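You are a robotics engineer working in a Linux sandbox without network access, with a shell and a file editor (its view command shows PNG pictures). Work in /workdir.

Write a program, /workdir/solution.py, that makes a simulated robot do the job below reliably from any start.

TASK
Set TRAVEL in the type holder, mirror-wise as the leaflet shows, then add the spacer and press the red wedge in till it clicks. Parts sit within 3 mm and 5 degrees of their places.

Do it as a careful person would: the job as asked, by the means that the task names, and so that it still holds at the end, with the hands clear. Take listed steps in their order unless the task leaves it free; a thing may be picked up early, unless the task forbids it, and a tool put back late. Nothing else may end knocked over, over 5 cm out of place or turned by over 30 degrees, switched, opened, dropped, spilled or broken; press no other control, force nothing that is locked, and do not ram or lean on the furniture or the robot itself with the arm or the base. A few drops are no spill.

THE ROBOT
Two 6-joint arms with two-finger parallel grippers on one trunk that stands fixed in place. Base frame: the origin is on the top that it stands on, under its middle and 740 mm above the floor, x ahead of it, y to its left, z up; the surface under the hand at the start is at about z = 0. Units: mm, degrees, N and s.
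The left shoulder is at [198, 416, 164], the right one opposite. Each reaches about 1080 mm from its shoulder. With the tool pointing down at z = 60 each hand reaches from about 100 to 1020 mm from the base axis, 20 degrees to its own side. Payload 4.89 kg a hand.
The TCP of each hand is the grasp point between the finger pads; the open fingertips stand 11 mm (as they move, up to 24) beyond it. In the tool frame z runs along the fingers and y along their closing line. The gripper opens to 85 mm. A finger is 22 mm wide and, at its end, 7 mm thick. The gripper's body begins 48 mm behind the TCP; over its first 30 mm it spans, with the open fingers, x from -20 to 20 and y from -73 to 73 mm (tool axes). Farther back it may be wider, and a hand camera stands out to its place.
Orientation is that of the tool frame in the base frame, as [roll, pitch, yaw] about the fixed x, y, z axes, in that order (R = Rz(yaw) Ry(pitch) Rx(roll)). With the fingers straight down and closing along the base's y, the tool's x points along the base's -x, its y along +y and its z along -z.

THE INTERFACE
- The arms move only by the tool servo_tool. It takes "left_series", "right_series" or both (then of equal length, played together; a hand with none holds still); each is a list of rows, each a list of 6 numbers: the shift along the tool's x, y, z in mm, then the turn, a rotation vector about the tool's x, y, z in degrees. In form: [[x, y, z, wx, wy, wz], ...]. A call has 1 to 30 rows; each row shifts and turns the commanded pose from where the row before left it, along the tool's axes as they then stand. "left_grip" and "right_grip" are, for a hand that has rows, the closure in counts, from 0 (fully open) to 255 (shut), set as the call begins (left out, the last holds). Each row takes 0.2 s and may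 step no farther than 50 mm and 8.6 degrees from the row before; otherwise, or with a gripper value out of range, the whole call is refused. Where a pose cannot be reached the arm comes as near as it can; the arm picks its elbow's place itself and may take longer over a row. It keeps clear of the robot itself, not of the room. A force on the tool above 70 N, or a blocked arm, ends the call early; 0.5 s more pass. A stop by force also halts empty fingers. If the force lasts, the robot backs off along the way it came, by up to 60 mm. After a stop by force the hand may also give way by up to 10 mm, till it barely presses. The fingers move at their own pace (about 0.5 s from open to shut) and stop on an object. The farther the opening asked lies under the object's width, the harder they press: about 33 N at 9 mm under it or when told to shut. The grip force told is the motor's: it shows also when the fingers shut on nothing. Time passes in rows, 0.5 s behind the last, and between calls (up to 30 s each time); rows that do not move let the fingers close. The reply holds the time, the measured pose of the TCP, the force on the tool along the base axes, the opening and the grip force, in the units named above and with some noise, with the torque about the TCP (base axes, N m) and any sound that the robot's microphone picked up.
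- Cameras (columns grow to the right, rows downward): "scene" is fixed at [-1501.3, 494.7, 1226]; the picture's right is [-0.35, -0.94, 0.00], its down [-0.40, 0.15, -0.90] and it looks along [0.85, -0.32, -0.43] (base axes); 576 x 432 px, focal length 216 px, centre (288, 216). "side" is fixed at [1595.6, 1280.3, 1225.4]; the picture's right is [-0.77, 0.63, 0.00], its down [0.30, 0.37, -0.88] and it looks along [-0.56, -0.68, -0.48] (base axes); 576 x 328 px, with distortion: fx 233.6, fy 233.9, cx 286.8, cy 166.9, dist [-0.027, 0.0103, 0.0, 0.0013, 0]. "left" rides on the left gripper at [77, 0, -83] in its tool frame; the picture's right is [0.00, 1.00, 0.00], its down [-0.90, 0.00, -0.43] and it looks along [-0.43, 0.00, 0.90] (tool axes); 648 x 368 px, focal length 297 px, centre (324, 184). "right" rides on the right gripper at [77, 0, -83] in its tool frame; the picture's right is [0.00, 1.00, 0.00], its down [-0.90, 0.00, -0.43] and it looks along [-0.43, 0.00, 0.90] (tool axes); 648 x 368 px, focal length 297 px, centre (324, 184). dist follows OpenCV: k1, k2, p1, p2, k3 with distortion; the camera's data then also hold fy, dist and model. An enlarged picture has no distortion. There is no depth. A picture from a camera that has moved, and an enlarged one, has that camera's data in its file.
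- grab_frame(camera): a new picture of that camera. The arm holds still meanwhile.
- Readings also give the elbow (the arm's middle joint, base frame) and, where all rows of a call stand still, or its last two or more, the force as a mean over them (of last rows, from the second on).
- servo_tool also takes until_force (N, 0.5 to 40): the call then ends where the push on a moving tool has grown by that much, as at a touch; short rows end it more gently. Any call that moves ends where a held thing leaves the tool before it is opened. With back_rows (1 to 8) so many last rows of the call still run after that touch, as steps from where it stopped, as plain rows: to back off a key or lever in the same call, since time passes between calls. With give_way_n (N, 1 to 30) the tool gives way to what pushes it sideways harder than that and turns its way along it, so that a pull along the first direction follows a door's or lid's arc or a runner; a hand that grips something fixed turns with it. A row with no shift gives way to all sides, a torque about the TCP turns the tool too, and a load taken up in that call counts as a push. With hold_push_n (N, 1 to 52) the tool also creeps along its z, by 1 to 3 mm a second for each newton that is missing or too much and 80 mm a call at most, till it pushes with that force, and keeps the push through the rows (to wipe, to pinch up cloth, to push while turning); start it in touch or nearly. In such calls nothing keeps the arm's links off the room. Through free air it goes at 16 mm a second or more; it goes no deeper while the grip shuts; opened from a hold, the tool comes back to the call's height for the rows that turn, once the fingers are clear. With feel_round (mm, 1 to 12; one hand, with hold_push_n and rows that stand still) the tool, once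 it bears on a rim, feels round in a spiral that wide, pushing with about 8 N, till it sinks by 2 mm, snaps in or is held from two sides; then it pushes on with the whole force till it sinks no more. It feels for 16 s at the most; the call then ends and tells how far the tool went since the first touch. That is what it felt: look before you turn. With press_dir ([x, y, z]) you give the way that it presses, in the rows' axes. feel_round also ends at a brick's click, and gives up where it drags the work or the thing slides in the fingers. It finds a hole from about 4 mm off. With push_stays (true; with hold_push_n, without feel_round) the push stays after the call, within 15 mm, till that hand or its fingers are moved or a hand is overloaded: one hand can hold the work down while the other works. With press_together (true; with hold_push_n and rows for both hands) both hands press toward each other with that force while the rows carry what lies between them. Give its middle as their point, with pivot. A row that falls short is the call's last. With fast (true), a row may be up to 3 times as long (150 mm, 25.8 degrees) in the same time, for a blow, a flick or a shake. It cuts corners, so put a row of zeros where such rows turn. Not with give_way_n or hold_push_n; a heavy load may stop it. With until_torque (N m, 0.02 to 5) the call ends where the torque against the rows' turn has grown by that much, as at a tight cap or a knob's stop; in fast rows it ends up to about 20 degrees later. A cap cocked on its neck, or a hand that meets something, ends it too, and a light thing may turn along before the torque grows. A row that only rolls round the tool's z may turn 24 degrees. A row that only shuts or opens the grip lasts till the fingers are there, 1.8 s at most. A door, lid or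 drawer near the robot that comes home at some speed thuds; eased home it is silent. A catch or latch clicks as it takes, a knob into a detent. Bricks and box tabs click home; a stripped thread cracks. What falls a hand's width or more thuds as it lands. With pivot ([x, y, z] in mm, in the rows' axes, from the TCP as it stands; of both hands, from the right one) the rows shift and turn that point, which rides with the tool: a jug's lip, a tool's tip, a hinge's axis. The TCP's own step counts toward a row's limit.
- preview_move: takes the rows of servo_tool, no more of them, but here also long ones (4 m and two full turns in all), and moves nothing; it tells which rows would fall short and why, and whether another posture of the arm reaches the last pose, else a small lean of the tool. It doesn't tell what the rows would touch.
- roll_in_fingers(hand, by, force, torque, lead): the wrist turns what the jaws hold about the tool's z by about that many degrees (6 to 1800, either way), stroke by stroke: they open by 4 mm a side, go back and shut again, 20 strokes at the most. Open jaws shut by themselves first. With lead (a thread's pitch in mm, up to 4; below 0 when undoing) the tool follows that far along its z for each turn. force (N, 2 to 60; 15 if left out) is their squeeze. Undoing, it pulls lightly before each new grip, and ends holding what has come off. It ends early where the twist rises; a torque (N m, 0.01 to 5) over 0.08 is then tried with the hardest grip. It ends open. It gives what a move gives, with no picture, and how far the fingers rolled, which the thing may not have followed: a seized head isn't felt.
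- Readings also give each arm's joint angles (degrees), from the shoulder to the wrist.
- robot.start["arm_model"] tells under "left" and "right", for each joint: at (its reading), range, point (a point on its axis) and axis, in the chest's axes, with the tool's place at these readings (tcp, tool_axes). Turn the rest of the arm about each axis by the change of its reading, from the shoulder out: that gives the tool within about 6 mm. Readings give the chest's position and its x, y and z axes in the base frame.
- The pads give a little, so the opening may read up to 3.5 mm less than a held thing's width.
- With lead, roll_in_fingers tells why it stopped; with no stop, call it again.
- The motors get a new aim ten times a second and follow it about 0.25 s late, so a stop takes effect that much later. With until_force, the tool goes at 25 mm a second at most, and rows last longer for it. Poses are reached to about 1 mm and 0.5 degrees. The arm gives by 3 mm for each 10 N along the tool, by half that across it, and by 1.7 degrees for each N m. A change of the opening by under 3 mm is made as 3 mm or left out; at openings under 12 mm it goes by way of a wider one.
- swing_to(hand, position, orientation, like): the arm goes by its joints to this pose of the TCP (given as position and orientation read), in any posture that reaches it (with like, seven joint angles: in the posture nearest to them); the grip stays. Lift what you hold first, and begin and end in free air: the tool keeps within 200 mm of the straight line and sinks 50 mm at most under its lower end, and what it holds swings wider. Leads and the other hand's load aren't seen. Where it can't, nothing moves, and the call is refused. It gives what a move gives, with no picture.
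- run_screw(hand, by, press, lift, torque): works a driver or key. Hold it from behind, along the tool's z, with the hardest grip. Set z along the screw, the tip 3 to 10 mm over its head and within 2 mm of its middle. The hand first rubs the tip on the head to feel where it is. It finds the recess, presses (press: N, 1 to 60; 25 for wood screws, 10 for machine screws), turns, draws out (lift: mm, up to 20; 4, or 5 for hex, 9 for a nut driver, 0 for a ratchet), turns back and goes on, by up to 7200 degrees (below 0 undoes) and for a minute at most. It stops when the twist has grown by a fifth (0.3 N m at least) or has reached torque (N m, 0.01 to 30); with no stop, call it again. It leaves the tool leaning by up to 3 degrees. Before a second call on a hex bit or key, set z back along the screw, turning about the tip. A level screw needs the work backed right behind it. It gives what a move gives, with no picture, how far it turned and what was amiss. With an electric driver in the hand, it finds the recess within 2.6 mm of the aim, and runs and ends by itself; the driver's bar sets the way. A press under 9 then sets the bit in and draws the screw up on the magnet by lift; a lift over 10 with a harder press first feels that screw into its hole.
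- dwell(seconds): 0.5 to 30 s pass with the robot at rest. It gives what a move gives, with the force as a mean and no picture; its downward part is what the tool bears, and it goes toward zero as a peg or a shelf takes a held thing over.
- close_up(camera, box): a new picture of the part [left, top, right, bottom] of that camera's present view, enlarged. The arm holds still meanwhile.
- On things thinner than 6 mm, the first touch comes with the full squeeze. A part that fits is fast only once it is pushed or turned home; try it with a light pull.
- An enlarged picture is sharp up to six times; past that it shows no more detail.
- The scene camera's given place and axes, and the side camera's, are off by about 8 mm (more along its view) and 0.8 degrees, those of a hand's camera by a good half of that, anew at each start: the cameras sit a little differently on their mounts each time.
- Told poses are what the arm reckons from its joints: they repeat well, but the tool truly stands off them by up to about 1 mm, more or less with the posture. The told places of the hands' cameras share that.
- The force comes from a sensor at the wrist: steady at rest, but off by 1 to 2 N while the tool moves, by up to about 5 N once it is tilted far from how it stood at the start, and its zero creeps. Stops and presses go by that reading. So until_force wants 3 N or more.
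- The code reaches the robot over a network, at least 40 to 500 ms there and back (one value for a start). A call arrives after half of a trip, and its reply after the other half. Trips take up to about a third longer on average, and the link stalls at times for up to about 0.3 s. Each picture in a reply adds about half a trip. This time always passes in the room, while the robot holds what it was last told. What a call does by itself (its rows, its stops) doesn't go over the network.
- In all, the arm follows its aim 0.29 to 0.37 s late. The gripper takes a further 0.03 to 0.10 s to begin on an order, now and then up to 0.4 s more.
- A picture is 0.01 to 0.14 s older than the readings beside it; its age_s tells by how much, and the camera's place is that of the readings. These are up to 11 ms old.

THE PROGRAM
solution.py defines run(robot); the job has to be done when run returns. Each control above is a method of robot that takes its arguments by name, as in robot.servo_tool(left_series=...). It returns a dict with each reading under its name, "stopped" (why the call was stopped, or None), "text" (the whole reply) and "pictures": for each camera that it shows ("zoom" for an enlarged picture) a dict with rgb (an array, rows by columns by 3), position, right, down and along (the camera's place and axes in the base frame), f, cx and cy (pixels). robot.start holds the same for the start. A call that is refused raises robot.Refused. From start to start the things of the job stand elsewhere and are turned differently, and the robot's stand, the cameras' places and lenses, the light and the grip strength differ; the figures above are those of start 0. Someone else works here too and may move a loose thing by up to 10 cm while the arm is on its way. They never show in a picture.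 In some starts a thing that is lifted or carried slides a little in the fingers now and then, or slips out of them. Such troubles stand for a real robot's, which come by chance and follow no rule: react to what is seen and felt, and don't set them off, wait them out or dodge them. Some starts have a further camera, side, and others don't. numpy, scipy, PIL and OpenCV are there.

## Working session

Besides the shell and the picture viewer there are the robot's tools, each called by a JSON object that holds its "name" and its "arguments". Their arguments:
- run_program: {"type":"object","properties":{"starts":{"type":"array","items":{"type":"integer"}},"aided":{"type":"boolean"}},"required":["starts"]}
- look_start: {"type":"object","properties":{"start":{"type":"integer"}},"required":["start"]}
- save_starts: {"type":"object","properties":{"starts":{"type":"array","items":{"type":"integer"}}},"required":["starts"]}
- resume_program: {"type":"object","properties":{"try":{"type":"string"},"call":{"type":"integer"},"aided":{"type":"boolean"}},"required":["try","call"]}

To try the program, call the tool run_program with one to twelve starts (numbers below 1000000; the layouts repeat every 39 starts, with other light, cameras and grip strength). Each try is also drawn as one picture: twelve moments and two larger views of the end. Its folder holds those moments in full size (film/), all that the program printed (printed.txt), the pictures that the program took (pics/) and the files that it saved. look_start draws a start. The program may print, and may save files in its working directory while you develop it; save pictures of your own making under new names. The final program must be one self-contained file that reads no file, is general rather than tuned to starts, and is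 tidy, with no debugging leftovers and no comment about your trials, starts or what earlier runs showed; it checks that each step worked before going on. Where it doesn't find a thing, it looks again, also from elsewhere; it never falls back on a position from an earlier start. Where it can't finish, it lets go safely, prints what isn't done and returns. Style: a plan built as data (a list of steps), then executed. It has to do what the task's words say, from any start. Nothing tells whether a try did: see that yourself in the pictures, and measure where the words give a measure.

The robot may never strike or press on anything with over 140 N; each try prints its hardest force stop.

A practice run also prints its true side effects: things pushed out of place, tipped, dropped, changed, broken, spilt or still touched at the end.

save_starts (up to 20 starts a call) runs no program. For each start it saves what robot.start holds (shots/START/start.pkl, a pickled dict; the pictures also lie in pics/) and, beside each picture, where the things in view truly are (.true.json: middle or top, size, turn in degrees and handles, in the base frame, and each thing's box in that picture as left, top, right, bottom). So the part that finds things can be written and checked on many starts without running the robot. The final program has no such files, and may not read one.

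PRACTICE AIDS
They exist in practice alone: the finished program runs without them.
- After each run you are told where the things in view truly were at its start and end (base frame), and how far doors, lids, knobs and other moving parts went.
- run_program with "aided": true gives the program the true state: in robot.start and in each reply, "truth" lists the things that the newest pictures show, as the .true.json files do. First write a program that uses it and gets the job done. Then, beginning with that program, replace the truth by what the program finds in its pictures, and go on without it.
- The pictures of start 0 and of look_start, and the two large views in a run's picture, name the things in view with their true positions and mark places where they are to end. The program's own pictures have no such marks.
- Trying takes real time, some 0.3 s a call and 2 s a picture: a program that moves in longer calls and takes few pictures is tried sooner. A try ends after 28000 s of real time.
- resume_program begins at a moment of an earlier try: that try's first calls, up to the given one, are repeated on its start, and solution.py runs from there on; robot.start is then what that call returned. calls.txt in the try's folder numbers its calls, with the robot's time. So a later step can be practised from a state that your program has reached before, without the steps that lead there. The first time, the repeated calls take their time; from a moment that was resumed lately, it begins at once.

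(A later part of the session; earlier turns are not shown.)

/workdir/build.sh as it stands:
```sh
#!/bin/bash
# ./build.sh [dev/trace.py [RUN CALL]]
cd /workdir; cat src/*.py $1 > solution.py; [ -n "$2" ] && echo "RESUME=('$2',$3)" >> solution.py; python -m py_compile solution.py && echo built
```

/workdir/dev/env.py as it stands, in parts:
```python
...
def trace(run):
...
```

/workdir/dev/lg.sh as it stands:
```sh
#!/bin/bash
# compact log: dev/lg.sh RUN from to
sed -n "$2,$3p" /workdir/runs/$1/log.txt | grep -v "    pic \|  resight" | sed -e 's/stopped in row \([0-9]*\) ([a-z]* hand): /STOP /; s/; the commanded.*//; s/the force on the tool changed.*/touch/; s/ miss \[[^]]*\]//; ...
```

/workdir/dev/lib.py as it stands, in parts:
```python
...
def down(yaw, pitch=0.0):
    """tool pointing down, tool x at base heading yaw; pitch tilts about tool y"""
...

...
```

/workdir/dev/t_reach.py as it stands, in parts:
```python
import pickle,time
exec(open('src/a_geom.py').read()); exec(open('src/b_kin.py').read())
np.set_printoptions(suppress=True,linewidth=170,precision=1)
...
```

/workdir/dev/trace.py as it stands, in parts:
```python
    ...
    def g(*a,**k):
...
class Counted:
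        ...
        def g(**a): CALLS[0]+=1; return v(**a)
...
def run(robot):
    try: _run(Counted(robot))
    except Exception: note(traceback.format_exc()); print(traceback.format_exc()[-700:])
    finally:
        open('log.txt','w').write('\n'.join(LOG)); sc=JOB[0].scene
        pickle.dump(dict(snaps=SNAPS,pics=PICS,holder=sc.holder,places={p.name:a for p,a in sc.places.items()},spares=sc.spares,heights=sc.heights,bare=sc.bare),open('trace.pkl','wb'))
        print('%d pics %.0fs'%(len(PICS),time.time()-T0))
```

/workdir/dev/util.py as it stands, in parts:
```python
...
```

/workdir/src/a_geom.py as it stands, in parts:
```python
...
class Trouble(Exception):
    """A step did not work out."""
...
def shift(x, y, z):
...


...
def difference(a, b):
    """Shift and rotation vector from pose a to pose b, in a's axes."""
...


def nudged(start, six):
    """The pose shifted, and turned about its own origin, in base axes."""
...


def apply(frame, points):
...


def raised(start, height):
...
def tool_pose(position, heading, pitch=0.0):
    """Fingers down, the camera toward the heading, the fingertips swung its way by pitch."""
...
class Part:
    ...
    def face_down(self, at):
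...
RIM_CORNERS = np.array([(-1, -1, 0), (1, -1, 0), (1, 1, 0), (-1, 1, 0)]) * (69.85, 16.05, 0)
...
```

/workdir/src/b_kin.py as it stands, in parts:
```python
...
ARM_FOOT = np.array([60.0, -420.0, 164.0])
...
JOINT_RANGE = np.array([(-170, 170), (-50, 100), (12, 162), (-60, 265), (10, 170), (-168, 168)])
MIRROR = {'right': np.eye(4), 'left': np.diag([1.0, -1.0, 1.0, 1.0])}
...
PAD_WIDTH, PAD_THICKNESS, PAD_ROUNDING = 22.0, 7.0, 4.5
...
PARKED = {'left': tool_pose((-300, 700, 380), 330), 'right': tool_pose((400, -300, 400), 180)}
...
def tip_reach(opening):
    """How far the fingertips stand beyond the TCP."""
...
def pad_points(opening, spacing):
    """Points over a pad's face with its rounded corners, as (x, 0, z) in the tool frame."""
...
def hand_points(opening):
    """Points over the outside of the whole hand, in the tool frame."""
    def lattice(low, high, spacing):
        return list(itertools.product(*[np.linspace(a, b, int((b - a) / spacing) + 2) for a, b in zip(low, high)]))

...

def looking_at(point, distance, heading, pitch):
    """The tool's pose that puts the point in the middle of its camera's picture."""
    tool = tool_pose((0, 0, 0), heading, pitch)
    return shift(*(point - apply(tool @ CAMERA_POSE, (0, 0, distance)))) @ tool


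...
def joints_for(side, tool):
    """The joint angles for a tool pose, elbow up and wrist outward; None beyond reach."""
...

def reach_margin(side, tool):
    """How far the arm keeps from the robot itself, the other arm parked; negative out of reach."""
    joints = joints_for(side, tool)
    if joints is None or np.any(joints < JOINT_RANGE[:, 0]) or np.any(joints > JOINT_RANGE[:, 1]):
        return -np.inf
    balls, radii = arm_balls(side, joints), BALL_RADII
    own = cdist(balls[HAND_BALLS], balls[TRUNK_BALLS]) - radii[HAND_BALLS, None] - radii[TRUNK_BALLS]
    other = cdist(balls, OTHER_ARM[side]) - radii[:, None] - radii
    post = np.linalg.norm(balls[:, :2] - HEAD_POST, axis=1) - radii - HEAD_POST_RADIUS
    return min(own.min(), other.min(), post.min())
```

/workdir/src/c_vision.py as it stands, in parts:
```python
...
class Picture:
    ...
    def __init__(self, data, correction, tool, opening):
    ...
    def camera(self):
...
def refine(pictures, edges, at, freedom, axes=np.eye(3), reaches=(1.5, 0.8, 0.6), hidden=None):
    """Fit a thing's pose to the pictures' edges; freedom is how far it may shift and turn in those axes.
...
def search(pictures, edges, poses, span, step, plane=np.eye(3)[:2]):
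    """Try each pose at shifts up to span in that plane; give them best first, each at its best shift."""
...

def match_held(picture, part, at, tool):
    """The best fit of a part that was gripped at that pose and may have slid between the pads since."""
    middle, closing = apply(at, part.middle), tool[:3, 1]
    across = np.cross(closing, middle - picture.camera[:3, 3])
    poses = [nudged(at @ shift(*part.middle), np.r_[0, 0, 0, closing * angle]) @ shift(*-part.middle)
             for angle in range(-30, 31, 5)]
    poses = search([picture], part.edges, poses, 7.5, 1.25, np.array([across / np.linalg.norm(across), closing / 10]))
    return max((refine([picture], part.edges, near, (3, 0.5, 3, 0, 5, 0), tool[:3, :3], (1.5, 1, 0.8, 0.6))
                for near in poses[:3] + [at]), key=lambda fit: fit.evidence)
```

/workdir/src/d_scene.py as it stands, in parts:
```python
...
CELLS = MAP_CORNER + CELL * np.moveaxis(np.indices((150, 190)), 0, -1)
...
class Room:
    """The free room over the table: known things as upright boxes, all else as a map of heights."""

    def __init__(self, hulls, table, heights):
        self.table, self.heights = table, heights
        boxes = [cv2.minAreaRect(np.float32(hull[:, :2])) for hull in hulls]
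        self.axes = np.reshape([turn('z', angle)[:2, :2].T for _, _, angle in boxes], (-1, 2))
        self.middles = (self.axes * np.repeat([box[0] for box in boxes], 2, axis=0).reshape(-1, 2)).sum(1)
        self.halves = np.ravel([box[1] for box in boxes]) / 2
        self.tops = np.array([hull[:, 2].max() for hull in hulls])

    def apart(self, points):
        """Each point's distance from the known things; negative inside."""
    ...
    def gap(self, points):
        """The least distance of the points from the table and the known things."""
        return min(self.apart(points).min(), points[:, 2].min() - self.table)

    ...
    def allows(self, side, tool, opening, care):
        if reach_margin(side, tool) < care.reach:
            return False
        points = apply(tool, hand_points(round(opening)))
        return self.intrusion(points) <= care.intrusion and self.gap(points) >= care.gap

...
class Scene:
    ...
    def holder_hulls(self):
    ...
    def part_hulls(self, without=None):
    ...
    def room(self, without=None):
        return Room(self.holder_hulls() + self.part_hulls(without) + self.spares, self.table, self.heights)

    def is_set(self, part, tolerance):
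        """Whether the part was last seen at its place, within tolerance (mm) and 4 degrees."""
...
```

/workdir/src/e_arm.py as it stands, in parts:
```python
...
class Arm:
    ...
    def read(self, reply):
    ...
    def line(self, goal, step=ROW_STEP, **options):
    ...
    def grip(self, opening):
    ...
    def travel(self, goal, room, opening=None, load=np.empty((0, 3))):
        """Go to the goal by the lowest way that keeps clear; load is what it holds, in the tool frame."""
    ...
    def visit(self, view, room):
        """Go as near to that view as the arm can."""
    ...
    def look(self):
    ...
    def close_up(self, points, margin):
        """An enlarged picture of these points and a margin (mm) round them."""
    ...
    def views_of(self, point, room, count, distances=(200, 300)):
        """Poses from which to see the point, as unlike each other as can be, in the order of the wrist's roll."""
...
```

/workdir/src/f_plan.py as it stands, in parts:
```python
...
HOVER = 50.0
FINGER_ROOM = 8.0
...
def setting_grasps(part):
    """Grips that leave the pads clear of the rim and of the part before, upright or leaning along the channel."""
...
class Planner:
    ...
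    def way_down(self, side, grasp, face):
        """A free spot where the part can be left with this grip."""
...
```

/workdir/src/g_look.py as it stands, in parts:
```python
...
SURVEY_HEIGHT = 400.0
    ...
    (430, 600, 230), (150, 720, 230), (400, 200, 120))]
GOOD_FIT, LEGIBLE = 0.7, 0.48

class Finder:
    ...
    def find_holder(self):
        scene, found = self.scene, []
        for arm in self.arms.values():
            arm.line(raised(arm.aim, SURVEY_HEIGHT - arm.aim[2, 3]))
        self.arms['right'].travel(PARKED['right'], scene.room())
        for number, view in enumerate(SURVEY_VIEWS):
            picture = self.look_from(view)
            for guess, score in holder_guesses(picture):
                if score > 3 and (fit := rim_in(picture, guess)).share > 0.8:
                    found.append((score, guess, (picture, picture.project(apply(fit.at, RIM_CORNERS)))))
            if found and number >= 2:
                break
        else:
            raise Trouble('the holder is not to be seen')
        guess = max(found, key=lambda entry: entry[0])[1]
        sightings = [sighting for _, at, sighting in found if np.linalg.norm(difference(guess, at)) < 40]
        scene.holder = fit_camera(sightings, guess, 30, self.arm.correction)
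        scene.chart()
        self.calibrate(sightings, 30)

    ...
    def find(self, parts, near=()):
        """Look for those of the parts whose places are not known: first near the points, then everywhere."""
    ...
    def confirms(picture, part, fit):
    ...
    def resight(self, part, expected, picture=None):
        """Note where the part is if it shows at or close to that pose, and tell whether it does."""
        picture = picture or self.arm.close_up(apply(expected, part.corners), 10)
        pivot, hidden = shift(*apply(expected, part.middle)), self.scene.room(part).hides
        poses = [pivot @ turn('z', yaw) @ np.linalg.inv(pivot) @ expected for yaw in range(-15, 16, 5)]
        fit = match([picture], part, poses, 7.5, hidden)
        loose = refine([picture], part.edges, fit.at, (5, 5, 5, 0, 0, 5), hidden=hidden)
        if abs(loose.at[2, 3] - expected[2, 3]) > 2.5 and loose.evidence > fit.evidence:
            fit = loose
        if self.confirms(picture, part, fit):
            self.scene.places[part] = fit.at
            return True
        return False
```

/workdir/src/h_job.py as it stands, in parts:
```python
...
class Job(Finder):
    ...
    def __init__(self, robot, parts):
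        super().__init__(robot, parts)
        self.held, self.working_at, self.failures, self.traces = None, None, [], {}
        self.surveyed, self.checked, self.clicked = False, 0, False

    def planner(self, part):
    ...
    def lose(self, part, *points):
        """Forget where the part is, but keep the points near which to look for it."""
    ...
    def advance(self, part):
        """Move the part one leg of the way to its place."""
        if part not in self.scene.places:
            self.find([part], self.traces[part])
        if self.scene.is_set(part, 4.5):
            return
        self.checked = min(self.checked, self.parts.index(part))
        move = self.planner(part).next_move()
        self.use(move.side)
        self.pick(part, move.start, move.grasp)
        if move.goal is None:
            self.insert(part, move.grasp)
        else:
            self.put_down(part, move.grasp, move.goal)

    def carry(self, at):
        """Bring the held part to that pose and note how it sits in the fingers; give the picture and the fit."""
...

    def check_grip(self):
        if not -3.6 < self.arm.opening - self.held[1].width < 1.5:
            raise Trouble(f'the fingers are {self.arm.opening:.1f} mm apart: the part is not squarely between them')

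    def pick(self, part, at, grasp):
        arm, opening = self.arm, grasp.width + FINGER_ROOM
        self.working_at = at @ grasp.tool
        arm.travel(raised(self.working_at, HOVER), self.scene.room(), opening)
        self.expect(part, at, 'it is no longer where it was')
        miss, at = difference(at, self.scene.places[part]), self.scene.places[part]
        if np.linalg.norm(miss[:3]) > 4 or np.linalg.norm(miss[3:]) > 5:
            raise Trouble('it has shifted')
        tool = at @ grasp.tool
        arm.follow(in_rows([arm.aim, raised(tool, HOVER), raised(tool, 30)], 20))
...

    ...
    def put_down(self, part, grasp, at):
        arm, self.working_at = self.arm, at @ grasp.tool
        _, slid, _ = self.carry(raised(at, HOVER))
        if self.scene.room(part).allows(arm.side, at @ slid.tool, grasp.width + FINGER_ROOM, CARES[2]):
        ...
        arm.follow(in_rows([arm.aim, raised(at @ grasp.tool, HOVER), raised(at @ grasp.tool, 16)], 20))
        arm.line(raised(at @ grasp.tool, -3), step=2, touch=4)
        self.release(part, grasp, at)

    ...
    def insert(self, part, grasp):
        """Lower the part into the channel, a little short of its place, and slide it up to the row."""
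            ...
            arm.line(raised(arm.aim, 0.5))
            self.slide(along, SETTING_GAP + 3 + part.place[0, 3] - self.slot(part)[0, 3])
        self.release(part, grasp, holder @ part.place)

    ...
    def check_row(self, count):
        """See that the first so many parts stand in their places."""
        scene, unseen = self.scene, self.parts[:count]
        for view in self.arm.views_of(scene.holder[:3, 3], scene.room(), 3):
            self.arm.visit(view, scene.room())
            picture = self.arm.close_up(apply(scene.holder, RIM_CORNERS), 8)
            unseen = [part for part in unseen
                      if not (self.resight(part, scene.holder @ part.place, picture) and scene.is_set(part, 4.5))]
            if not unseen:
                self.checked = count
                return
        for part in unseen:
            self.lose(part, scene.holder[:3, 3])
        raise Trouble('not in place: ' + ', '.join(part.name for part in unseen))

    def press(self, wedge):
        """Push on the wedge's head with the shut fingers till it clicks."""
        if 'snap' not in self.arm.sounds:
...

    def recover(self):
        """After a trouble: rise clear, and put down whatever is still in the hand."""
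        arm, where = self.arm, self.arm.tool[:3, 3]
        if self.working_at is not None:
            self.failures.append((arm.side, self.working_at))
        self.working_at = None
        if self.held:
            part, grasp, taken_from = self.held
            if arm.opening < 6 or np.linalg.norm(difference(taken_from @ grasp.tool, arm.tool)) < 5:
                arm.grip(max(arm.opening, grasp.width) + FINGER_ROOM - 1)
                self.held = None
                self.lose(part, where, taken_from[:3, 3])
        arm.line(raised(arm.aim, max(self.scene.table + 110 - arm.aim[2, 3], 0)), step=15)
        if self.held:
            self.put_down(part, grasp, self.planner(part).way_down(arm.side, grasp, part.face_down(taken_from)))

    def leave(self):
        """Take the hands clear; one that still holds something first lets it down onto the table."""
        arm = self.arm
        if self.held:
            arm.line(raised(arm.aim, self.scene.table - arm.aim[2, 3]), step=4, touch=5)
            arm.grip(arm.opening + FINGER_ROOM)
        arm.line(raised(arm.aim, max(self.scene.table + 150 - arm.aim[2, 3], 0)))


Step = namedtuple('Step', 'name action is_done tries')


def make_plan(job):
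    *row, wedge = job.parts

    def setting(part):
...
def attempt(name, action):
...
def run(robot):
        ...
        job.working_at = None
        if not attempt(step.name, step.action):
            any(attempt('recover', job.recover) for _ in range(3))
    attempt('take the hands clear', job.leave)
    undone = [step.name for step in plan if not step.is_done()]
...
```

```bash
cd /workdir; cat > dev/ed.py <<'E'
def sub(f,a,b):
    f='/workdir/src/'+f if '/' not in f else f
    s=open(f).read(); assert s.count(a)==1,(f,s.count(a),a); open(f,'w').write(s.replace(a,b))
def between(f,a,b,new):
    f='/workdir/src/'+f if '/' not in f else f
    s=open(f).read(); assert s.count(a)==1,(f,s.count(a),a); i=s.index(a); j=s.index(b,i+1) if b else len(s); open(f,'w').write(s[:i]+new+s[j:])
E
python - <<'E'
import sys; sys.path.insert(0,'dev')
from ed import *
between('b_kin.py','''    def lattice(low, high, spacing):''','def looking_at','''    def shell(low, high, spacing=11):
        points = np.array(list(itertools.product(*[np.linspace(a, b, int((b - a) / spacing) + 2)
                                                   for a, b in zip(low, high)])))
        return points[(np.isclose(points, low) | np.isclose(points, high)).any(1)]

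    gap, tip = opening / 2, tip_reach(opening)
    finger = np.vstack([pad_points(opening, 4.4) + (0, gap + y, 0) for y in (0, PAD_THICKNESS)]
                       + [shell((-7.5, gap + 13, tip - 30), (7.5, gap + 13.5, tip - 6), 7),
                          shell((-14, gap, tip - 45), (14, gap + 24, tip - 36))])
    body = [(44 * np.cos(a), 44 * np.sin(a), z) for a in np.radians(range(0, 360, 18)) for z in range(-80, -300, -20)]
    return np.vstack([finger, finger * (1, -1, 1), body, shell((-20, -73, -78), (20, 73, -48)),
                      shell((59, -28, -126), (103, 28, -72)), shell((-57, -20, -122), (-35, 20, -80))])


''')
sub('b_kin.py','''def reach_margin(side, tool):
    """How far the arm keeps from the robot itself, the other arm parked; negative out of reach."""
    joints = joints_for(side, tool)
    if joints is None or np.any(joints < JOINT_RANGE[:, 0]) or np.any(joints > JOINT_RANGE[:, 1]):''','''def reach_margin(side, tool, swing=180):
    """How far the arm keeps from the robot itself, the other arm parked; negative out of reach or past that swing."""
    joints = joints_for(side, tool)
    if joints is None or joints[0] > swing or np.any(joints < JOINT_RANGE[:, 0]) or np.any(joints > JOINT_RANGE[:, 1]):''')
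sub('d_scene.py','''    def __init__(self, hulls, table, heights):
        self.table, self.heights = table, heights''','''    def __init__(self, hulls, table, heights, swings):
        self.table, self.heights, self.swings = table, heights, swings''')
sub('d_scene.py','''        return min(self.apart(points).min(), points[:, 2].min() - self.table)''','''        low = points[points[:, 2] < self.tops.max(initial=0) + 15]
        return min(self.apart(low).min(initial=15), points[:, 2].min() - self.table)''')
sub('d_scene.py','''"""The least distance of the points from the table and the known things."""''','''"""The least distance of the points from the table and the known things, up to 15 mm."""''')
sub('d_scene.py','if reach_margin(side, tool) < care.reach:','if reach_margin(side, tool, self.swings[side]) < care.reach:')
sub('d_scene.py','''        return Room(self.holder_hulls() + self.part_hulls(without) + self.spares, self.table, self.heights)
''','''        hulls = self.holder_hulls() + self.part_hulls(without) + self.spares
        return Room(hulls, self.table, self.heights, {side: self.swing(side) for side in MIRROR})

    def swing(self, side):
        """How far an arm may turn inward: where the table goes on behind it, things may stand in its shoulder's way."""
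        behind = CELLS - apply(MIRROR[side], ARM_FOOT)[:2]
        return 50 if self.bare[(behind[..., 0] < -360) & (np.abs(behind[..., 1]) < 300)].sum() > 100 else 180
''')
sub('g_look.py',"""        self.arms['right'].travel(PARKED['right'], scene.room())
""","""        self.arms['right'].visit(VIEW_BEHIND, scene.room())
        scene.pictures.append(self.arms['right'].look())
        self.arms['right'].travel(PARKED['right'], scene.room())
""")
sub('g_look.py',"GOOD_FIT, LEGIBLE =","VIEW_BEHIND = tool_pose((400, -200, SURVEY_HEIGHT), 20, -20)\nGOOD_FIT, LEGIBLE =")
between('g_look.py',"        loose = refine(","        if self.confirms(picture, part, fit):","")
between('c_vision.py','def match_held',None,'''def match_held(picture, part, at, tool):
    """The best fit of a part that was gripped at that pose and may have slid between the pads since.

    One picture tells little about depth, so of all places along the line of sight it takes the likeliest: things slide down.
    """
    middle, closing = apply(at, part.middle), tool[:3, 1]
    sight = middle - picture.camera[:3, 3]
    across = np.cross(closing, sight)
    poses = [nudged(at @ shift(*part.middle), np.r_[0, 0, 0, closing * angle]) @ shift(*-part.middle)
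             for angle in range(-30, 31, 5)]
    poses = search([picture], part.edges, poses, 7.5, 1.25, np.array([across / np.linalg.norm(across), closing / 10]))
    fit = max((refine([picture], part.edges, near, (3, 0.5, 3, 0, 5, 0), tool[:3, :3], (1.5, 1, 0.8, 0.6))
               for near in poses[:3] + [at]), key=lambda fit: fit.evidence)
    weighted = sight * (1, 1, 0.1)
    return fit._replace(at=shift(*sight * (weighted @ (middle - apply(fit.at, part.middle))) / (weighted @ sight)) @ fit.at)


''')
sub('h_job.py',"SETTING_GAP + 3 + part.place","SETTING_GAP + 7 + part.place")
sub('h_job.py',"""        self.surveyed, self.checked, self.clicked = False, 0, False""","""        self.surveyed, self.disturbed, self.checked, self.clicked = False, False, 0, False""")
sub('h_job.py','''        if part not in self.scene.places:
            self.find([part], self.traces[part])
''','''        if self.disturbed:
            self.check_row(self.parts.index(part))
        if part not in self.scene.places:
            self.find([part], self.traces[part])
''')
between('h_job.py',"        scene, unseen = self.scene, self.parts[:count]","    def press",'''        scene, unseen = self.scene, self.parts[:count]
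        self.disturbed = False
        for view in self.arm.views_of(scene.holder[:3, 3], scene.room(), 4):
            if unseen:
                self.arm.visit(view, scene.room())
                picture = self.arm.close_up(apply(scene.holder, RIM_CORNERS), 8)
                unseen = [part for part in unseen
                          if not (self.resight(part, scene.holder @ part.place, picture) and scene.is_set(part, 4.5))]
        for part in unseen:
            self.lose(part, scene.holder[:3, 3])
        if unseen:
            raise Trouble('not in place: ' + ', '.join(part.name for part in unseen))
        self.checked = count

''')
sub('h_job.py','''        arm.line(raised(at @ grasp.tool, -3), step=2, touch=4)
''','''        arm.line(raised(at @ grasp.tool, -4), step=2, touch=4)
        if seen and arm.tool[2, 3] > (at @ grasp.tool)[2, 3] + 5:
            raise Trouble('the hand met something before the part stood')
''')
sub('h_job.py',"_, slid, _ = self.carry(raised(at, HOVER))","_, slid, seen = self.carry(raised(at, HOVER))")
between('h_job.py',"    def recover(self):","Step = namedtuple",'''    def recover(self):
        """After a trouble: rise clear, and put down whatever is still in the hand."""
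        arm = self.arm
        if self.working_at is not None:
            self.failures.append((arm.side, self.working_at))
        self.working_at = None
        if self.held:
            part, grasp, taken_from = self.held
            self.disturbed = self.disturbed or np.linalg.norm(arm.tool[:2, 3] - self.scene.holder[:2, 3]) < 150
            if not self.grips() and (arm.opening < grasp.width or arm.tool[2, 3] < (taken_from @ grasp.tool)[2, 3] + 5):
                self.let_go()
        arm.line(raised(arm.aim, max(self.scene.table + 110 - arm.aim[2, 3], 0)), step=15)
        if self.held:
            self.put_down(part, grasp, self.planner(part).way_down(arm.side, grasp, part.face_down(taken_from)))

    def let_go(self):
        part, grasp, taken_from = self.held
        self.held = None
        self.lose(part, self.arm.tool[:3, 3], taken_from[:3, 3])
        self.arm.grip(max(self.arm.opening, grasp.width) + FINGER_ROOM - 1)

    def leave(self):
        """Take the hand clear; if it still holds something, first let that down where it is."""
        arm = self.arm
        if self.held:
            arm.line(raised(arm.aim, self.scene.table - arm.aim[2, 3]), step=4, touch=5)
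            self.let_go()
        arm.line(raised(arm.aim, max(self.scene.table + 150 - arm.aim[2, 3], 0)))


''')
between('h_job.py',"    def check_grip(self):","    def pick(",'''    def grips(self):
        return -3.6 < self.arm.opening - self.held[1].width < 1.5

    def check_grip(self):
        if not self.grips():
            raise Trouble(f'the fingers are {self.arm.opening:.1f} mm apart: the part is not squarely between them')

''')
sub('h_job.py',"""        if not attempt(step.name, step.action):
            any(attempt('recover', job.recover) for _ in range(3))
""","""        if not attempt(step.name, step.action) and not any(attempt('recover', job.recover) for _ in range(4)):
            attempt('let go', job.leave)
""")
E
./build.sh dev/trace.py; python - <<'E'
exec(open('/workdir/dev/env.py').read())
print(len(hand_points(25)), reach_margin('right',VIEW_BEHIND), joints_for('right',VIEW_BEHIND), joints_for('right',PARKED['right']))
d=trace('022_start0')
for k,n,G in ((35,'T',0),(43,'R',10)):
    p=d['P'][k]; part=PN[n]; tool=d['pics'][k]['tool']
    at=min((tool@np.linalg.inv(g.tool) for g in setting_grasps(part)),key=lambda a:np.linalg.norm(difference(d['holder'],a)[3:]))
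    f=match_held(p,part,at,tool); print(k,n,'%.2f'%f.share,f.evidence,difference(at@shift(*part.middle),f.at@shift(*part.middle)))
E
```

```text
built
1008 -inf [ 14.72  -1.63  80.95  59.4   91.8  175.04] [ -2.38 -20.53  98.75  78.23  90.    -2.38]
35 T 0.85 67 [-0.34  0.75 -2.76  0.   -1.31  0.  ]
43 R 0.90 85 [-0.07  0.85 -0.81 -0.   -0.07  0.  ]
```

```bash
cd /workdir; python - <<'E'
exec(open('/workdir/dev/env.py').read())
for p in ((400,-200),(350,-100),(300,-100),(400,-100)):
  for h in (180,200,210):
    for pitch in (50,58):
        t=tool_pose((*p,400),h,pitch); print(p,h,pitch,round(reach_margin('right',t)) if reach_margin('right',t)>-1e9 else None,joints_for('right',t))
E
```

```text
(400, -200) 180 50 161 [ 9.11 13.71 68.25 32.31 83.03  5.89]
(400, -200) 180 58 161 [ 8.8  17.74 65.82 25.87 82.55  4.69]
(400, -200) 200 50 161 [15.67 16.39 64.76 31.23 93.32 -2.79]
(400, -200) 200 58 161 [15.81 20.67 61.8  24.54 93.55 -2.22]
(400, -200) 210 50 162 [18.87 16.75 64.36 31.65 98.5  -7.21]
(400, -200) 210 58 162 [19.24 21.09 61.27 24.82 99.11 -5.75]
(350, -100) 180 50 163 [20.42 13.9  68.25 34.   74.5  13.46]
(350, -100) 180 58 163 [19.73 17.7  66.05 27.33 73.36 10.76]
(350, -100) 200 50 168 [26.69 18.65 61.77 30.61 84.88  4.31]
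(350, -100) 200 58 168 [26.48 22.87 58.73 23.76 84.51  3.44]
(350, -100) 210 50 172 [29.82 20.09 59.78 29.86 90.14 -0.12]
(350, -100) 210 58 172 [29.83 24.45 56.42 22.87 90.15 -0.09]
(300, -100) 180 50 164 [22.37  7.91 75.54 35.68 73.05 14.82]
(300, -100) 180 58 164 [21.56 11.55 73.93 29.38 71.84 11.83]
(300, -100) 200 50 171 [29.05 12.94 69.2  32.5  83.08  5.85]
(300, -100) 200 58 171 [28.74 16.96 66.85 26.11 82.6   4.66]
(300, -100) 210 50 173 [32.38 14.6  67.06 31.69 88.18  1.53]
(300, -100) 210 58 169 [32.3  18.76 64.41 25.19 88.05  1.22]
(400, -100) 180 50 162 [18.76 20.38 59.63 31.56 75.74 12.32]
(400, -100) 180 58 162 [18.17 24.41 56.67 24.41 74.66  9.87]
(400, -100) 200 50 166 [24.65 25.02 52.77 27.88 86.44  2.99]
(400, -100) 200 58 166 [24.51 29.56 48.76 20.41 86.18  2.39]
(400, -100) 210 50 169 [27.58 26.29 50.87 27.19 91.85 -1.55]
(400, -100) 210 58 169 [27.66 31.02 46.49 19.53 91.99 -1.24]
```

```bash
cd /workdir; sed -i 's/^VIEW_BEHIND = .*/VIEW_BEHIND = tool_pose((350, -100, SURVEY_HEIGHT), 200, 55)/' src/g_look.py; sed -i "s/print('%d pics %.0fs'%(len(PICS),time.time()-T0))/print('%d pics %.0fs swing %d'%(len(PICS),time.time()-T0,sc.swing('right')))/" dev/trace.py; ./build.sh dev/trace.py
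```

```text
built
```

{"name": "run_program", "arguments": {"starts": [0,13,10,24,35,7], "aided": true}}

```text
start 0: the program ran to its end; ended at 741 s after 413 calls; force stops 0; side effects: none; picture: runs/024_start0/film.png
truly, at the start (base frame, mm): brass letter t type middle [277.0, 689.0, 17.0], turned -72.0 degrees; brass letter r type middle [356.0, 582.0, 17.0], turned 108.0 degrees; brass letter a type middle [359.0, 715.0, 17.0], turned 108.0 degrees; brass letter v type middle [289.0, 649.0, 17.0], turned -72.0 degrees; brass letter e type middle [371.0, 675.0, 17.0], turned -72.0 degrees; brass letter l type middle [318.0, 702.0, 17.0], turned 18.0 degrees; steel spacer middle [364.0, 285.0, 10.0], turned -24.0 degrees; wooden palm middle [420.0, -163.0, 57.0], turned -90.0 degrees; passport cover middle [410.0, 85.0, 5.0], turned -94.0 degrees; foil order slip middle [535.0, 80.0, 0.0], turned -96.0 degrees; palm block middle [420.0, -168.0, 15.0], turned -90.0 degrees; finger block middle [285.0, -135.0, 10.0], turned -90.0 degrees; brass letter n type middle [330.0, 662.0, 17.0], turned -72.0 degrees
truly, at the end (base frame, mm): brass letter t type middle [320.0, 340.0, 38.0], turned -90.0 degrees; brass letter r type middle [320.0, 356.0, 38.0], turned -90.0 degrees; brass letter a type middle [320.0, 372.0, 38.0], turned -90.0 degrees; brass letter v type middle [320.0, 388.0, 38.0], turned -90.0 degrees; brass letter e type middle [320.0, 404.0, 38.0], turned -90.0 degrees; brass letter l type middle [320.0, 418.0, 38.0], turned -90.0 degrees; steel spacer middle [320.0, 431.0, 36.0], turned 90.0 degrees; red locking wedge middle [320.0, 446.0, 37.0], turned -90.0 degrees; brass letter k type middle [397.0,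 595.0, 17.0], turned 18.0 degrees; foil stamp leaflet middle [580.0, 458.0, 133.0], turned -93.0 degrees; brass letter p type middle [343.0, 622.0, 17.0], turned -72.0 degrees; brass letter f type middle [384.0, 635.0, 17.0], turned -72.0 degrees; type case middle [337.0, 642.0, 6.0], turned -72.0 degrees; wooden palm middle [420.0, -163.0, 57.0], turned -90.0 degrees; medium wooden finger middle [285.0, -227.0, 50.0], turned -90.0 degrees; long wooden finger middle [285.0, -181.0, 56.0], turned -90.0 degrees
set the T: stopped in row 6 (left hand): the held thing left the tool; the commanded pose is now the measured one
set the spacer: stopped in row 6 (left hand): the held thing left the tool; the commanded pose is now the measured one
set the spacer: it is no longer where it was
set the spacer: stopped in row 7 (right hand): the held thing left the tool; the commanded pose is now the measured one
set the spacer: stopped in row 19 (right hand): the held thing left the tool; the commanded pose is now the measured one
set the wedge: stopped in row 3 (right hand): the arm was blocked (forearm on something outside); the commanded pose is now the measured one
recover: the arm fell short of its aim
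recover: the arm fell short of its aim
TRAVEL is set and the wedge has clicked in.
145 pics 493s swing 180

start 13: the program ran to its end; ended at 535 s after 264 calls; force stops 0; side effects: none; picture: runs/024_start13/film.png
truly, at the start (base frame, mm): brass letter t type middle [333.0, 488.0, 17.0], turned -111.0 degrees; brass letter r type middle [328.0, 355.0, 17.0], turned 69.0 degrees; brass letter a type middle [413.0, 458.0, 17.0], turned 69.0 degrees; brass letter v type middle [318.0, 449.0, 17.0], turned -111.0 degrees; brass letter e type middle [398.0, 418.0, 17.0], turned -111.0 degrees; brass letter l type middle [373.0, 473.0, 17.0], turned -21.0 degrees; foil stamp leaflet middle [520.0, 37.0, 133.0], turned -134.0 degrees
truly, at the end (base frame, mm): brass letter t type middle [219.0, 120.0, 38.0], turned -135.0 degrees; brass letter r type middle [230.0, 131.0, 38.0], turned -135.0 degrees; brass letter a type middle [242.0, 143.0, 38.0], turned -135.0 degrees; brass letter v type middle [253.0, 155.0, 38.0], turned -135.0 degrees; brass letter e type middle [264.0, 165.0, 38.0], turned -135.0 degrees; brass letter l type middle [274.0, 176.0, 38.0], turned -135.0 degrees; steel spacer middle [284.0, 185.0, 36.0], turned 45.0 degrees; red locking wedge middle [294.0, 195.0, 37.0], turned -135.0 degrees; brass letter y type middle [288.0, 371.0, 17.0], turned -111.0 degrees; brass letter k type middle [368.0, 340.0, 17.0], turned -21.0 degrees; brass letter w type middle [303.0, 410.0, 17.0], turned 69.0 degrees; brass letter p type middle [343.0, 395.0, 17.0], turned -111.0 degrees; brass letter f type middle [383.0, 379.0, 17.0], turned -111.0 degrees; type case middle [350.0, 414.0, 6.0], turned -111.0 degrees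; brass letter n type middle [358.0, 434.0, 17.0], turned -111.0 degrees; foil stamp leaflet middle [520.0, 37.0, 133.0], turned -134.0 degrees
TRAVEL is set and the wedge has clicked in.
78 pics 378s swing 50

start 10: the program ran to its end; ended at 523 s after 251 calls; force stops 0; side effects: none; picture: runs/024_start10/film.png
truly, at the start (base frame, mm): brass letter t type middle [373.0, 462.0, 17.0], turned -144.0 degrees; brass letter a type middle [423.0, 392.0, 17.0], turned 36.0 degrees; brass letter v type middle [339.0, 437.0, 17.0], turned -144.0 degrees; brass letter e type middle [389.0, 368.0, 17.0], turned -144.0 degrees; brass letter l type middle [398.0, 427.0, 17.0], turned -54.0 degrees; foil stamp leaflet middle [479.0, 73.0, 133.0], turned -153.0 degrees
truly, at the end (base frame, mm): brass letter t type middle [219.0, 120.0, 38.0], turned -135.0 degrees; brass letter r type middle [230.0, 131.0, 38.0], turned -135.0 degrees; brass letter a type middle [242.0, 143.0, 38.0], turned -135.0 degrees; brass letter v type middle [254.0, 154.0, 38.0], turned -135.0 degrees; brass letter e type middle [264.0, 165.0, 38.0], turned -135.0 degrees; brass letter l type middle [275.0, 176.0, 38.0], turned -135.0 degrees; steel spacer middle [284.0, 185.0, 36.0], turned 45.0 degrees; red locking wedge middle [294.0, 195.0, 37.0], turned -135.0 degrees; brass letter k type middle [321.0, 319.0, 17.0], turned -54.0 degrees; brass letter f type middle [355.0, 343.0, 17.0], turned -144.0 degrees; brass letter p type middle [330.0, 378.0, 17.0], turned -144.0 degrees; type case middle [347.0, 390.0, 6.0], turned -144.0 degrees; brass letter n type middle [364.0, 403.0, 17.0], turned -144.0 degrees; foil stamp leaflet middle [479.0, 73.0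, 133.0], turned -153.0 degrees; passport cover middle [103.0, -124.0, 5.0], turned -139.0 degrees
find the holder: stopped in row 16 (right hand): the arm was blocked; the commanded pose is now the measured one
TRAVEL is set and the wedge has clicked in.
75 pics 363s swing 50

start 24: the program ran to its end; ended at 1499 s after 612 calls; force stops 0; side effects: none; picture: runs/024_start24/film.png
truly, at the start (base frame, mm): brass letter r type middle [214.0, 588.0, 17.0], turned 98.0 degrees; brass letter a type middle [239.0, 718.0, 17.0], turned 98.0 degrees; brass letter e type middle [245.0, 677.0, 17.0], turned -82.0 degrees; red locking wedge middle [163.0, 127.0, 4.0], turned -81.0 degrees; foil order slip middle [435.0, 130.0, 0.0], turned -96.0 degrees; wooden palm middle [320.0, -113.0, 57.0], turned -90.0 degrees; passport cover middle [310.0, 135.0, 5.0], turned -94.0 degrees; palm block middle [320.0, -118.0, 15.0], turned -90.0 degrees; wooden thumb middle [185.0, 11.0, 44.0], turned -90.0 degrees; medium wooden finger middle [185.0, -39.0, 50.0], turned -90.0 degrees; short wooden finger middle [185.0, -85.0, 42.0], turned -90.0 degrees; long wooden finger middle [185.0, -131.0, 56.0], turned -90.0 degrees; finger block middle [185.0, -85.0, 10.0], turned -90.0 degrees; medium wooden finger middle [185.0, -177.0, 50.0], turned -90.0 degrees; brass letter f type middle [251.0, 635.0, 17.0], turned -82.0 degrees
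truly, at the end (base frame, mm): brass letter t type middle [220.0, 390.0, 38.0], turned -90.0 degrees; brass letter r type middle [220.0, 406.0, 38.0], turned -90.0 degrees; brass letter a type middle [220.0, 422.0, 38.0], turned -90.0 degrees; brass letter v type middle [220.0, 438.0, 38.0], turned -90.0 degrees; brass letter e type middle [220.0, 454.0, 38.0], turned -90.0 degrees; brass letter l type middle [220.0, 468.0, 38.0], turned -90.0 degrees; steel spacer middle [220.0, 485.0, 36.0], turned 90.0 degrees; red locking wedge middle [241.0, 516.0, 4.0], turned 167.0 degrees; brass letter k type middle [257.0, 594.0, 17.0], turned 8.0 degrees; brass letter y type middle [171.0, 582.0, 17.0], turned -82.0 degrees; brass letter f type middle [251.0, 635.0, 17.0], turned -82.0 degrees; brass letter p type middle [208.0, 629.0, 17.0], turned -82.0 degrees; foil stamp leaflet middle [455.0, 571.0, 133.0], turned -76.0 degrees; brass letter w type middle [166.0, 623.0, 17.0], turned 98.0 degrees; type case middle [205.0, 650.0, 6.0], turned -82.0 degrees; brass letter n type middle [202.0, 671.0, 17.0], turned -82.0 degrees
set the V: stopped in row 30 (right hand): the held thing left the tool; the commanded pose is now the measured one
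set the V: stopped in row 6 (right hand): the held thing left the tool; the commanded pose is now the measured one
set the V: it has shifted
set the V: the fingers met something on the way down
set the V: the fingers met something on the way down
set the V: the fingers met something on the way down
set the L: stopped in row 6 (left hand): the held thing left the tool; the commanded pose is now the measured one
set the L: stopped in row 6 (left hand): the held thing left the tool; the commanded pose is now the measured one
set the L: it has slid too far in the fingers
recover: the hand met something before the part stood
recover: the hand met something before the part stood
recover: the hand met something before the part stood
recover: the hand met something before the part stood
set the L: it stopped 5 mm above the bottom of the channel
set the spacer: it has slid too far in the fingers
recover: stopped in row 4 (right hand): the arm was blocked (forearm on something outside); the commanded pose is now the measured one
recover: there is no room to put it down
recover: there is no room to put it down
recover: there is no room to put it down
let go: stopped in row 11 (right hand): the arm was blocked (forearm on something outside); the commanded pose is now the measured one
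set the spacer: it is no longer where it was
recover: there is no room to put it down
recover: there is no room to put it down
recover: there is no room to put it down
recover: there is no room to put it down
set the wedge: stopped in row 11 (right hand): the held thing left the tool; the commanded pose is now the measured one
set the wedge: no grip will take it to its place
set the wedge: no grip will take it to its place
set the wedge: no grip will take it to its place
set the wedge: no grip will take it to its place
set the wedge: no grip will take it to its place
set the wedge: no grip will take it to its place
set the wedge: no grip will take it to its place
set the wedge: no grip will take it to its place
set the wedge: no grip will take it to its place
set the wedge: no grip will take it to its place
set the wedge: no grip will take it to its place
set the wedge: no grip will take it to its place
Not done: set the wedge; press the wedge in till it clicks; check the locked holder
207 pics 1089s swing 180

start 35: the program ran to its end; ended at 12 s after 9 calls; force stops 0; side effects: none; picture: runs/024_start35/film.png
truly, at the start (base frame, mm): brass letter t type middle [447.0, 371.0, 17.0], turned -118.0 degrees; brass letter r type middle [426.0, 239.0, 17.0], turned 62.0 degrees; brass letter a type middle [523.0, 330.0, 17.0], turned 62.0 degrees; brass letter v type middle [428.0, 334.0, 17.0], turned -118.0 degrees; brass letter e type middle [504.0, 293.0, 17.0], turned -118.0 degrees; brass letter l type middle [485.0, 351.0, 17.0], turned -28.0 degrees; foil stamp leaflet middle [541.0, 20.0, 133.0], turned -136.0 degrees; brass letter n type middle [466.0, 314.0, 17.0], turned -118.0 degrees; type case middle [456.0, 295.0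, 6.0], turned -118.0 degrees; brass letter w type middle [408.0, 297.0, 17.0], turned 62.0 degrees; brass letter p type middle [446.0, 276.0, 17.0], turned -118.0 degrees
truly, at the end (base frame, mm): brass letter t type middle [447.0, 371.0, 17.0], turned -118.0 degrees; brass letter r type middle [426.0, 239.0, 17.0], turned 62.0 degrees; brass letter a type middle [523.0, 330.0, 17.0], turned 62.0 degrees; brass letter v type middle [428.0, 334.0, 17.0], turned -118.0 degrees; brass letter e type middle [504.0, 293.0, 17.0], turned -118.0 degrees; brass letter l type middle [485.0, 351.0, 17.0], turned -28.0 degrees; steel spacer middle [162.0, 106.0, 10.0], turned 10.0 degrees; foil stamp leaflet middle [541.0, 20.0, 133.0], turned -136.0 degrees
find the holder: stopped in row 16 (right hand): the arm was blocked; the commanded pose is now the measured one
find the holder: stopped in row 4 (right hand): the arm was blocked (upper arm on something outside); the commanded pose is now the measured one
Not done: find the holder; find the parts; set the T; set the R; set the A; set the V; set the E; set the L; set the spacer; check the word and the spacer; set the wedge; press the wedge in till it clicks; check the locked holder
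0 pics 6s swing 180

start 7: the program ran to its end; ended at 519 s after 248 calls; force stops 0; side effects: none; picture: runs/024_start7/film.png
truly, at the start (base frame, mm): brass letter t type middle [298.0, 586.0, 17.0], turned -84.0 degrees; brass letter r type middle [355.0, 465.0, 17.0], turned 96.0 degrees; brass letter a type middle [384.0, 595.0, 17.0], turned 96.0 degrees; brass letter v type middle [303.0, 544.0, 17.0], turned -84.0 degrees; brass letter e type middle [388.0, 553.0, 17.0], turned -84.0 degrees; brass letter l type middle [341.0, 590.0, 17.0], turned 6.0 degrees; passport cover middle [410.0, 35.0, 5.0], turned -94.0 degrees; foil order slip middle [535.0, 30.0, 0.0], turned -96.0 degrees; foil stamp leaflet middle [564.0, 399.0, 133.0], turned -88.0 degrees; wooden palm middle [420.0, -213.0, 57.0], turned -90.0 degrees; palm block middle [420.0, -218.0, 15.0], turned -90.0 degrees
truly, at the end (base frame, mm): brass letter t type middle [320.0, 290.0, 38.0], turned -90.0 degrees; brass letter r type middle [320.0, 306.0, 38.0], turned -90.0 degrees; brass letter a type middle [320.0, 322.0, 38.0], turned -90.0 degrees; brass letter v type middle [320.0, 338.0, 38.0], turned -90.0 degrees; brass letter e type middle [320.0, 354.0, 38.0], turned -90.0 degrees; brass letter l type middle [320.0, 368.0, 38.0], turned -90.0 degrees; steel spacer middle [320.0, 381.0, 36.0], turned 90.0 degrees; red locking wedge middle [320.0, 396.0, 37.0], turned -90.0 degrees; brass letter y type middle [312.0, 460.0, 17.0], turned -84.0 degrees; brass letter w type middle [307.0, 502.0, 17.0], turned 96.0 degrees; brass letter p type middle [350.0, 507.0, 17.0], turned -84.0 degrees; brass letter k type middle [398.0, 470.0, 17.0], turned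 6.0 degrees; type case middle [348.0, 528.0, 6.0], turned -84.0 degrees; brass letter f type middle [393.0, 512.0, 17.0], turned -84.0 degrees; brass letter n type middle [346.0, 549.0, 17.0], turned -84.0 degrees; foil stamp leaflet middle [564.0, 399.0, 133.0], turned -88.0 degrees
TRAVEL is set and the wedge has clicked in.
77 pics 334s swing 180
```

```bash
cd /workdir; dev/lg.sh 024_start35 1 20; dev/lg.sh 024_start10 1 12; grep -n "TROUBLE" runs/024_start0/log.txt | cut -c1-90
```

```text
 0.1 STEP find the holder call 0
 0.8 send right 4 -> [653.2 -282 399.7][180 0.1 180 ] F [0.3 -0.3 -0.5] w 85.2 
 1.3 send left 2 -> [544 565.6 400 ][180 0 180] F [-0.1 -0.3 0.1] w 85.2 
 2.9 send right 18 open 85.0 -> [454 -136.1 399.5][178.6 -36.6 -165.2] F [1 -0.3 -2 ] w 85.2 STOP the arm was blocked
 2.9 TROUBLE find the holder STOP the arm was blocked
 2.9 STEP recover call 3
 2.9 recover 
 3.5 send left 1 -> [544 565.5 400.1][180 0 180] F [-0.5 -0.3 0.1] w 85.2 
 3.5 STEP find the holder call 4
 3.9 send right 1 -> [454.3 -136.3 399.6][178.6 -36.6 -165.2] F [1.1 -0.3 -2 ] w 85.2 
 4.2 send left 1 -> [544 565.5 400.2][180 0 180] F [-0.5 -0.4 0.2] w 85.2 
 4.8 send right 7 open 85.0 -> [444.9 -132.7 400.2][178.8 -37.8 -164.7] F [0.7 -0.5 -1.9] w 85.2 STOP the arm was blocked (upper arm on something outside)
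 4.8 TROUBLE find the holder STOP the arm was blocked (upper arm on something outside)
 4.8 STEP recover call 7
 4.8 recover 
 5.3 send left 1 -> [544 565.5 400.2][180 0 180] F [-0.3 -0.3 -0.1] w 85.2 
 5.3 STEP take the hands clear call 8
 5.3 leave 
 5.7 send left 1 -> [544 565.5 400.2][180 0 180] F [-0.4 -0.3 0 ] w 85.2 
 0.1 STEP find the holder call 0
 0.9 send right 4 -> [653.3 -282.1 400.3][-179.8 0.2 -180 ] F [-0.3 0.1 -0.2] w 85.3 
 1.7 send left 3 -> [314 786.6 400 ][179.9 0 180 ] F [0.1 0.1 -0.5] w 85.3 
 3.5 send right 18 open 85.0 -> [453.6 -136.6 399.3][178.5 -36.4 -165.3] F [-0.8 1 -0.5] w 85.3 STOP the arm was blocked
 3.5 TROUBLE find the holder STOP the arm was blocked
 3.5 STEP recover call 3
 3.5 recover 
 4.2 send left 1 -> [314 786.7 399.9][179.9 0 180 ] F [0.2 -0.1 -0.5] w 85.3 
 4.2 STEP find the holder call 4
 4.7 send right 1 -> [453.8 -136.6 400.2][178.5 -36.4 -165.4] F [-1 1.2 -0.8] w 85.3 
 5.2 send left 1 -> [314.1 786.6 399.9][179.9 0 180 ] F [0.6 0.3 -0.5] w 85.3 
 6.8 send right 7 open 85.0 -> [350 -99.5 400.4][-180 -54.9 -159.9] F [-0.9 1.5 -1 ] w 85.3 
153:  81.5 TROUBLE set the T stopped in row 6 (left hand): the held thing left the tool; t
345: 212.0 TROUBLE set the spacer stopped in row 6 (left hand): the held thing left the to
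479: 284.3 TROUBLE set the spacer it is no longer where it was
513: 306.6 TROUBLE set the spacer stopped in row 7 (right hand): the held thing left the t
588: 348.1 TROUBLE set the spacer stopped in row 19 (right hand): the held thing left the 
716: 415.5 TROUBLE set the wedge stopped in row 3 (right hand): the arm was blocked (forea
726: 424.2 TROUBLE recover the arm fell short of its aim
736: 429.7 TROUBLE recover the arm fell short of its aim
```

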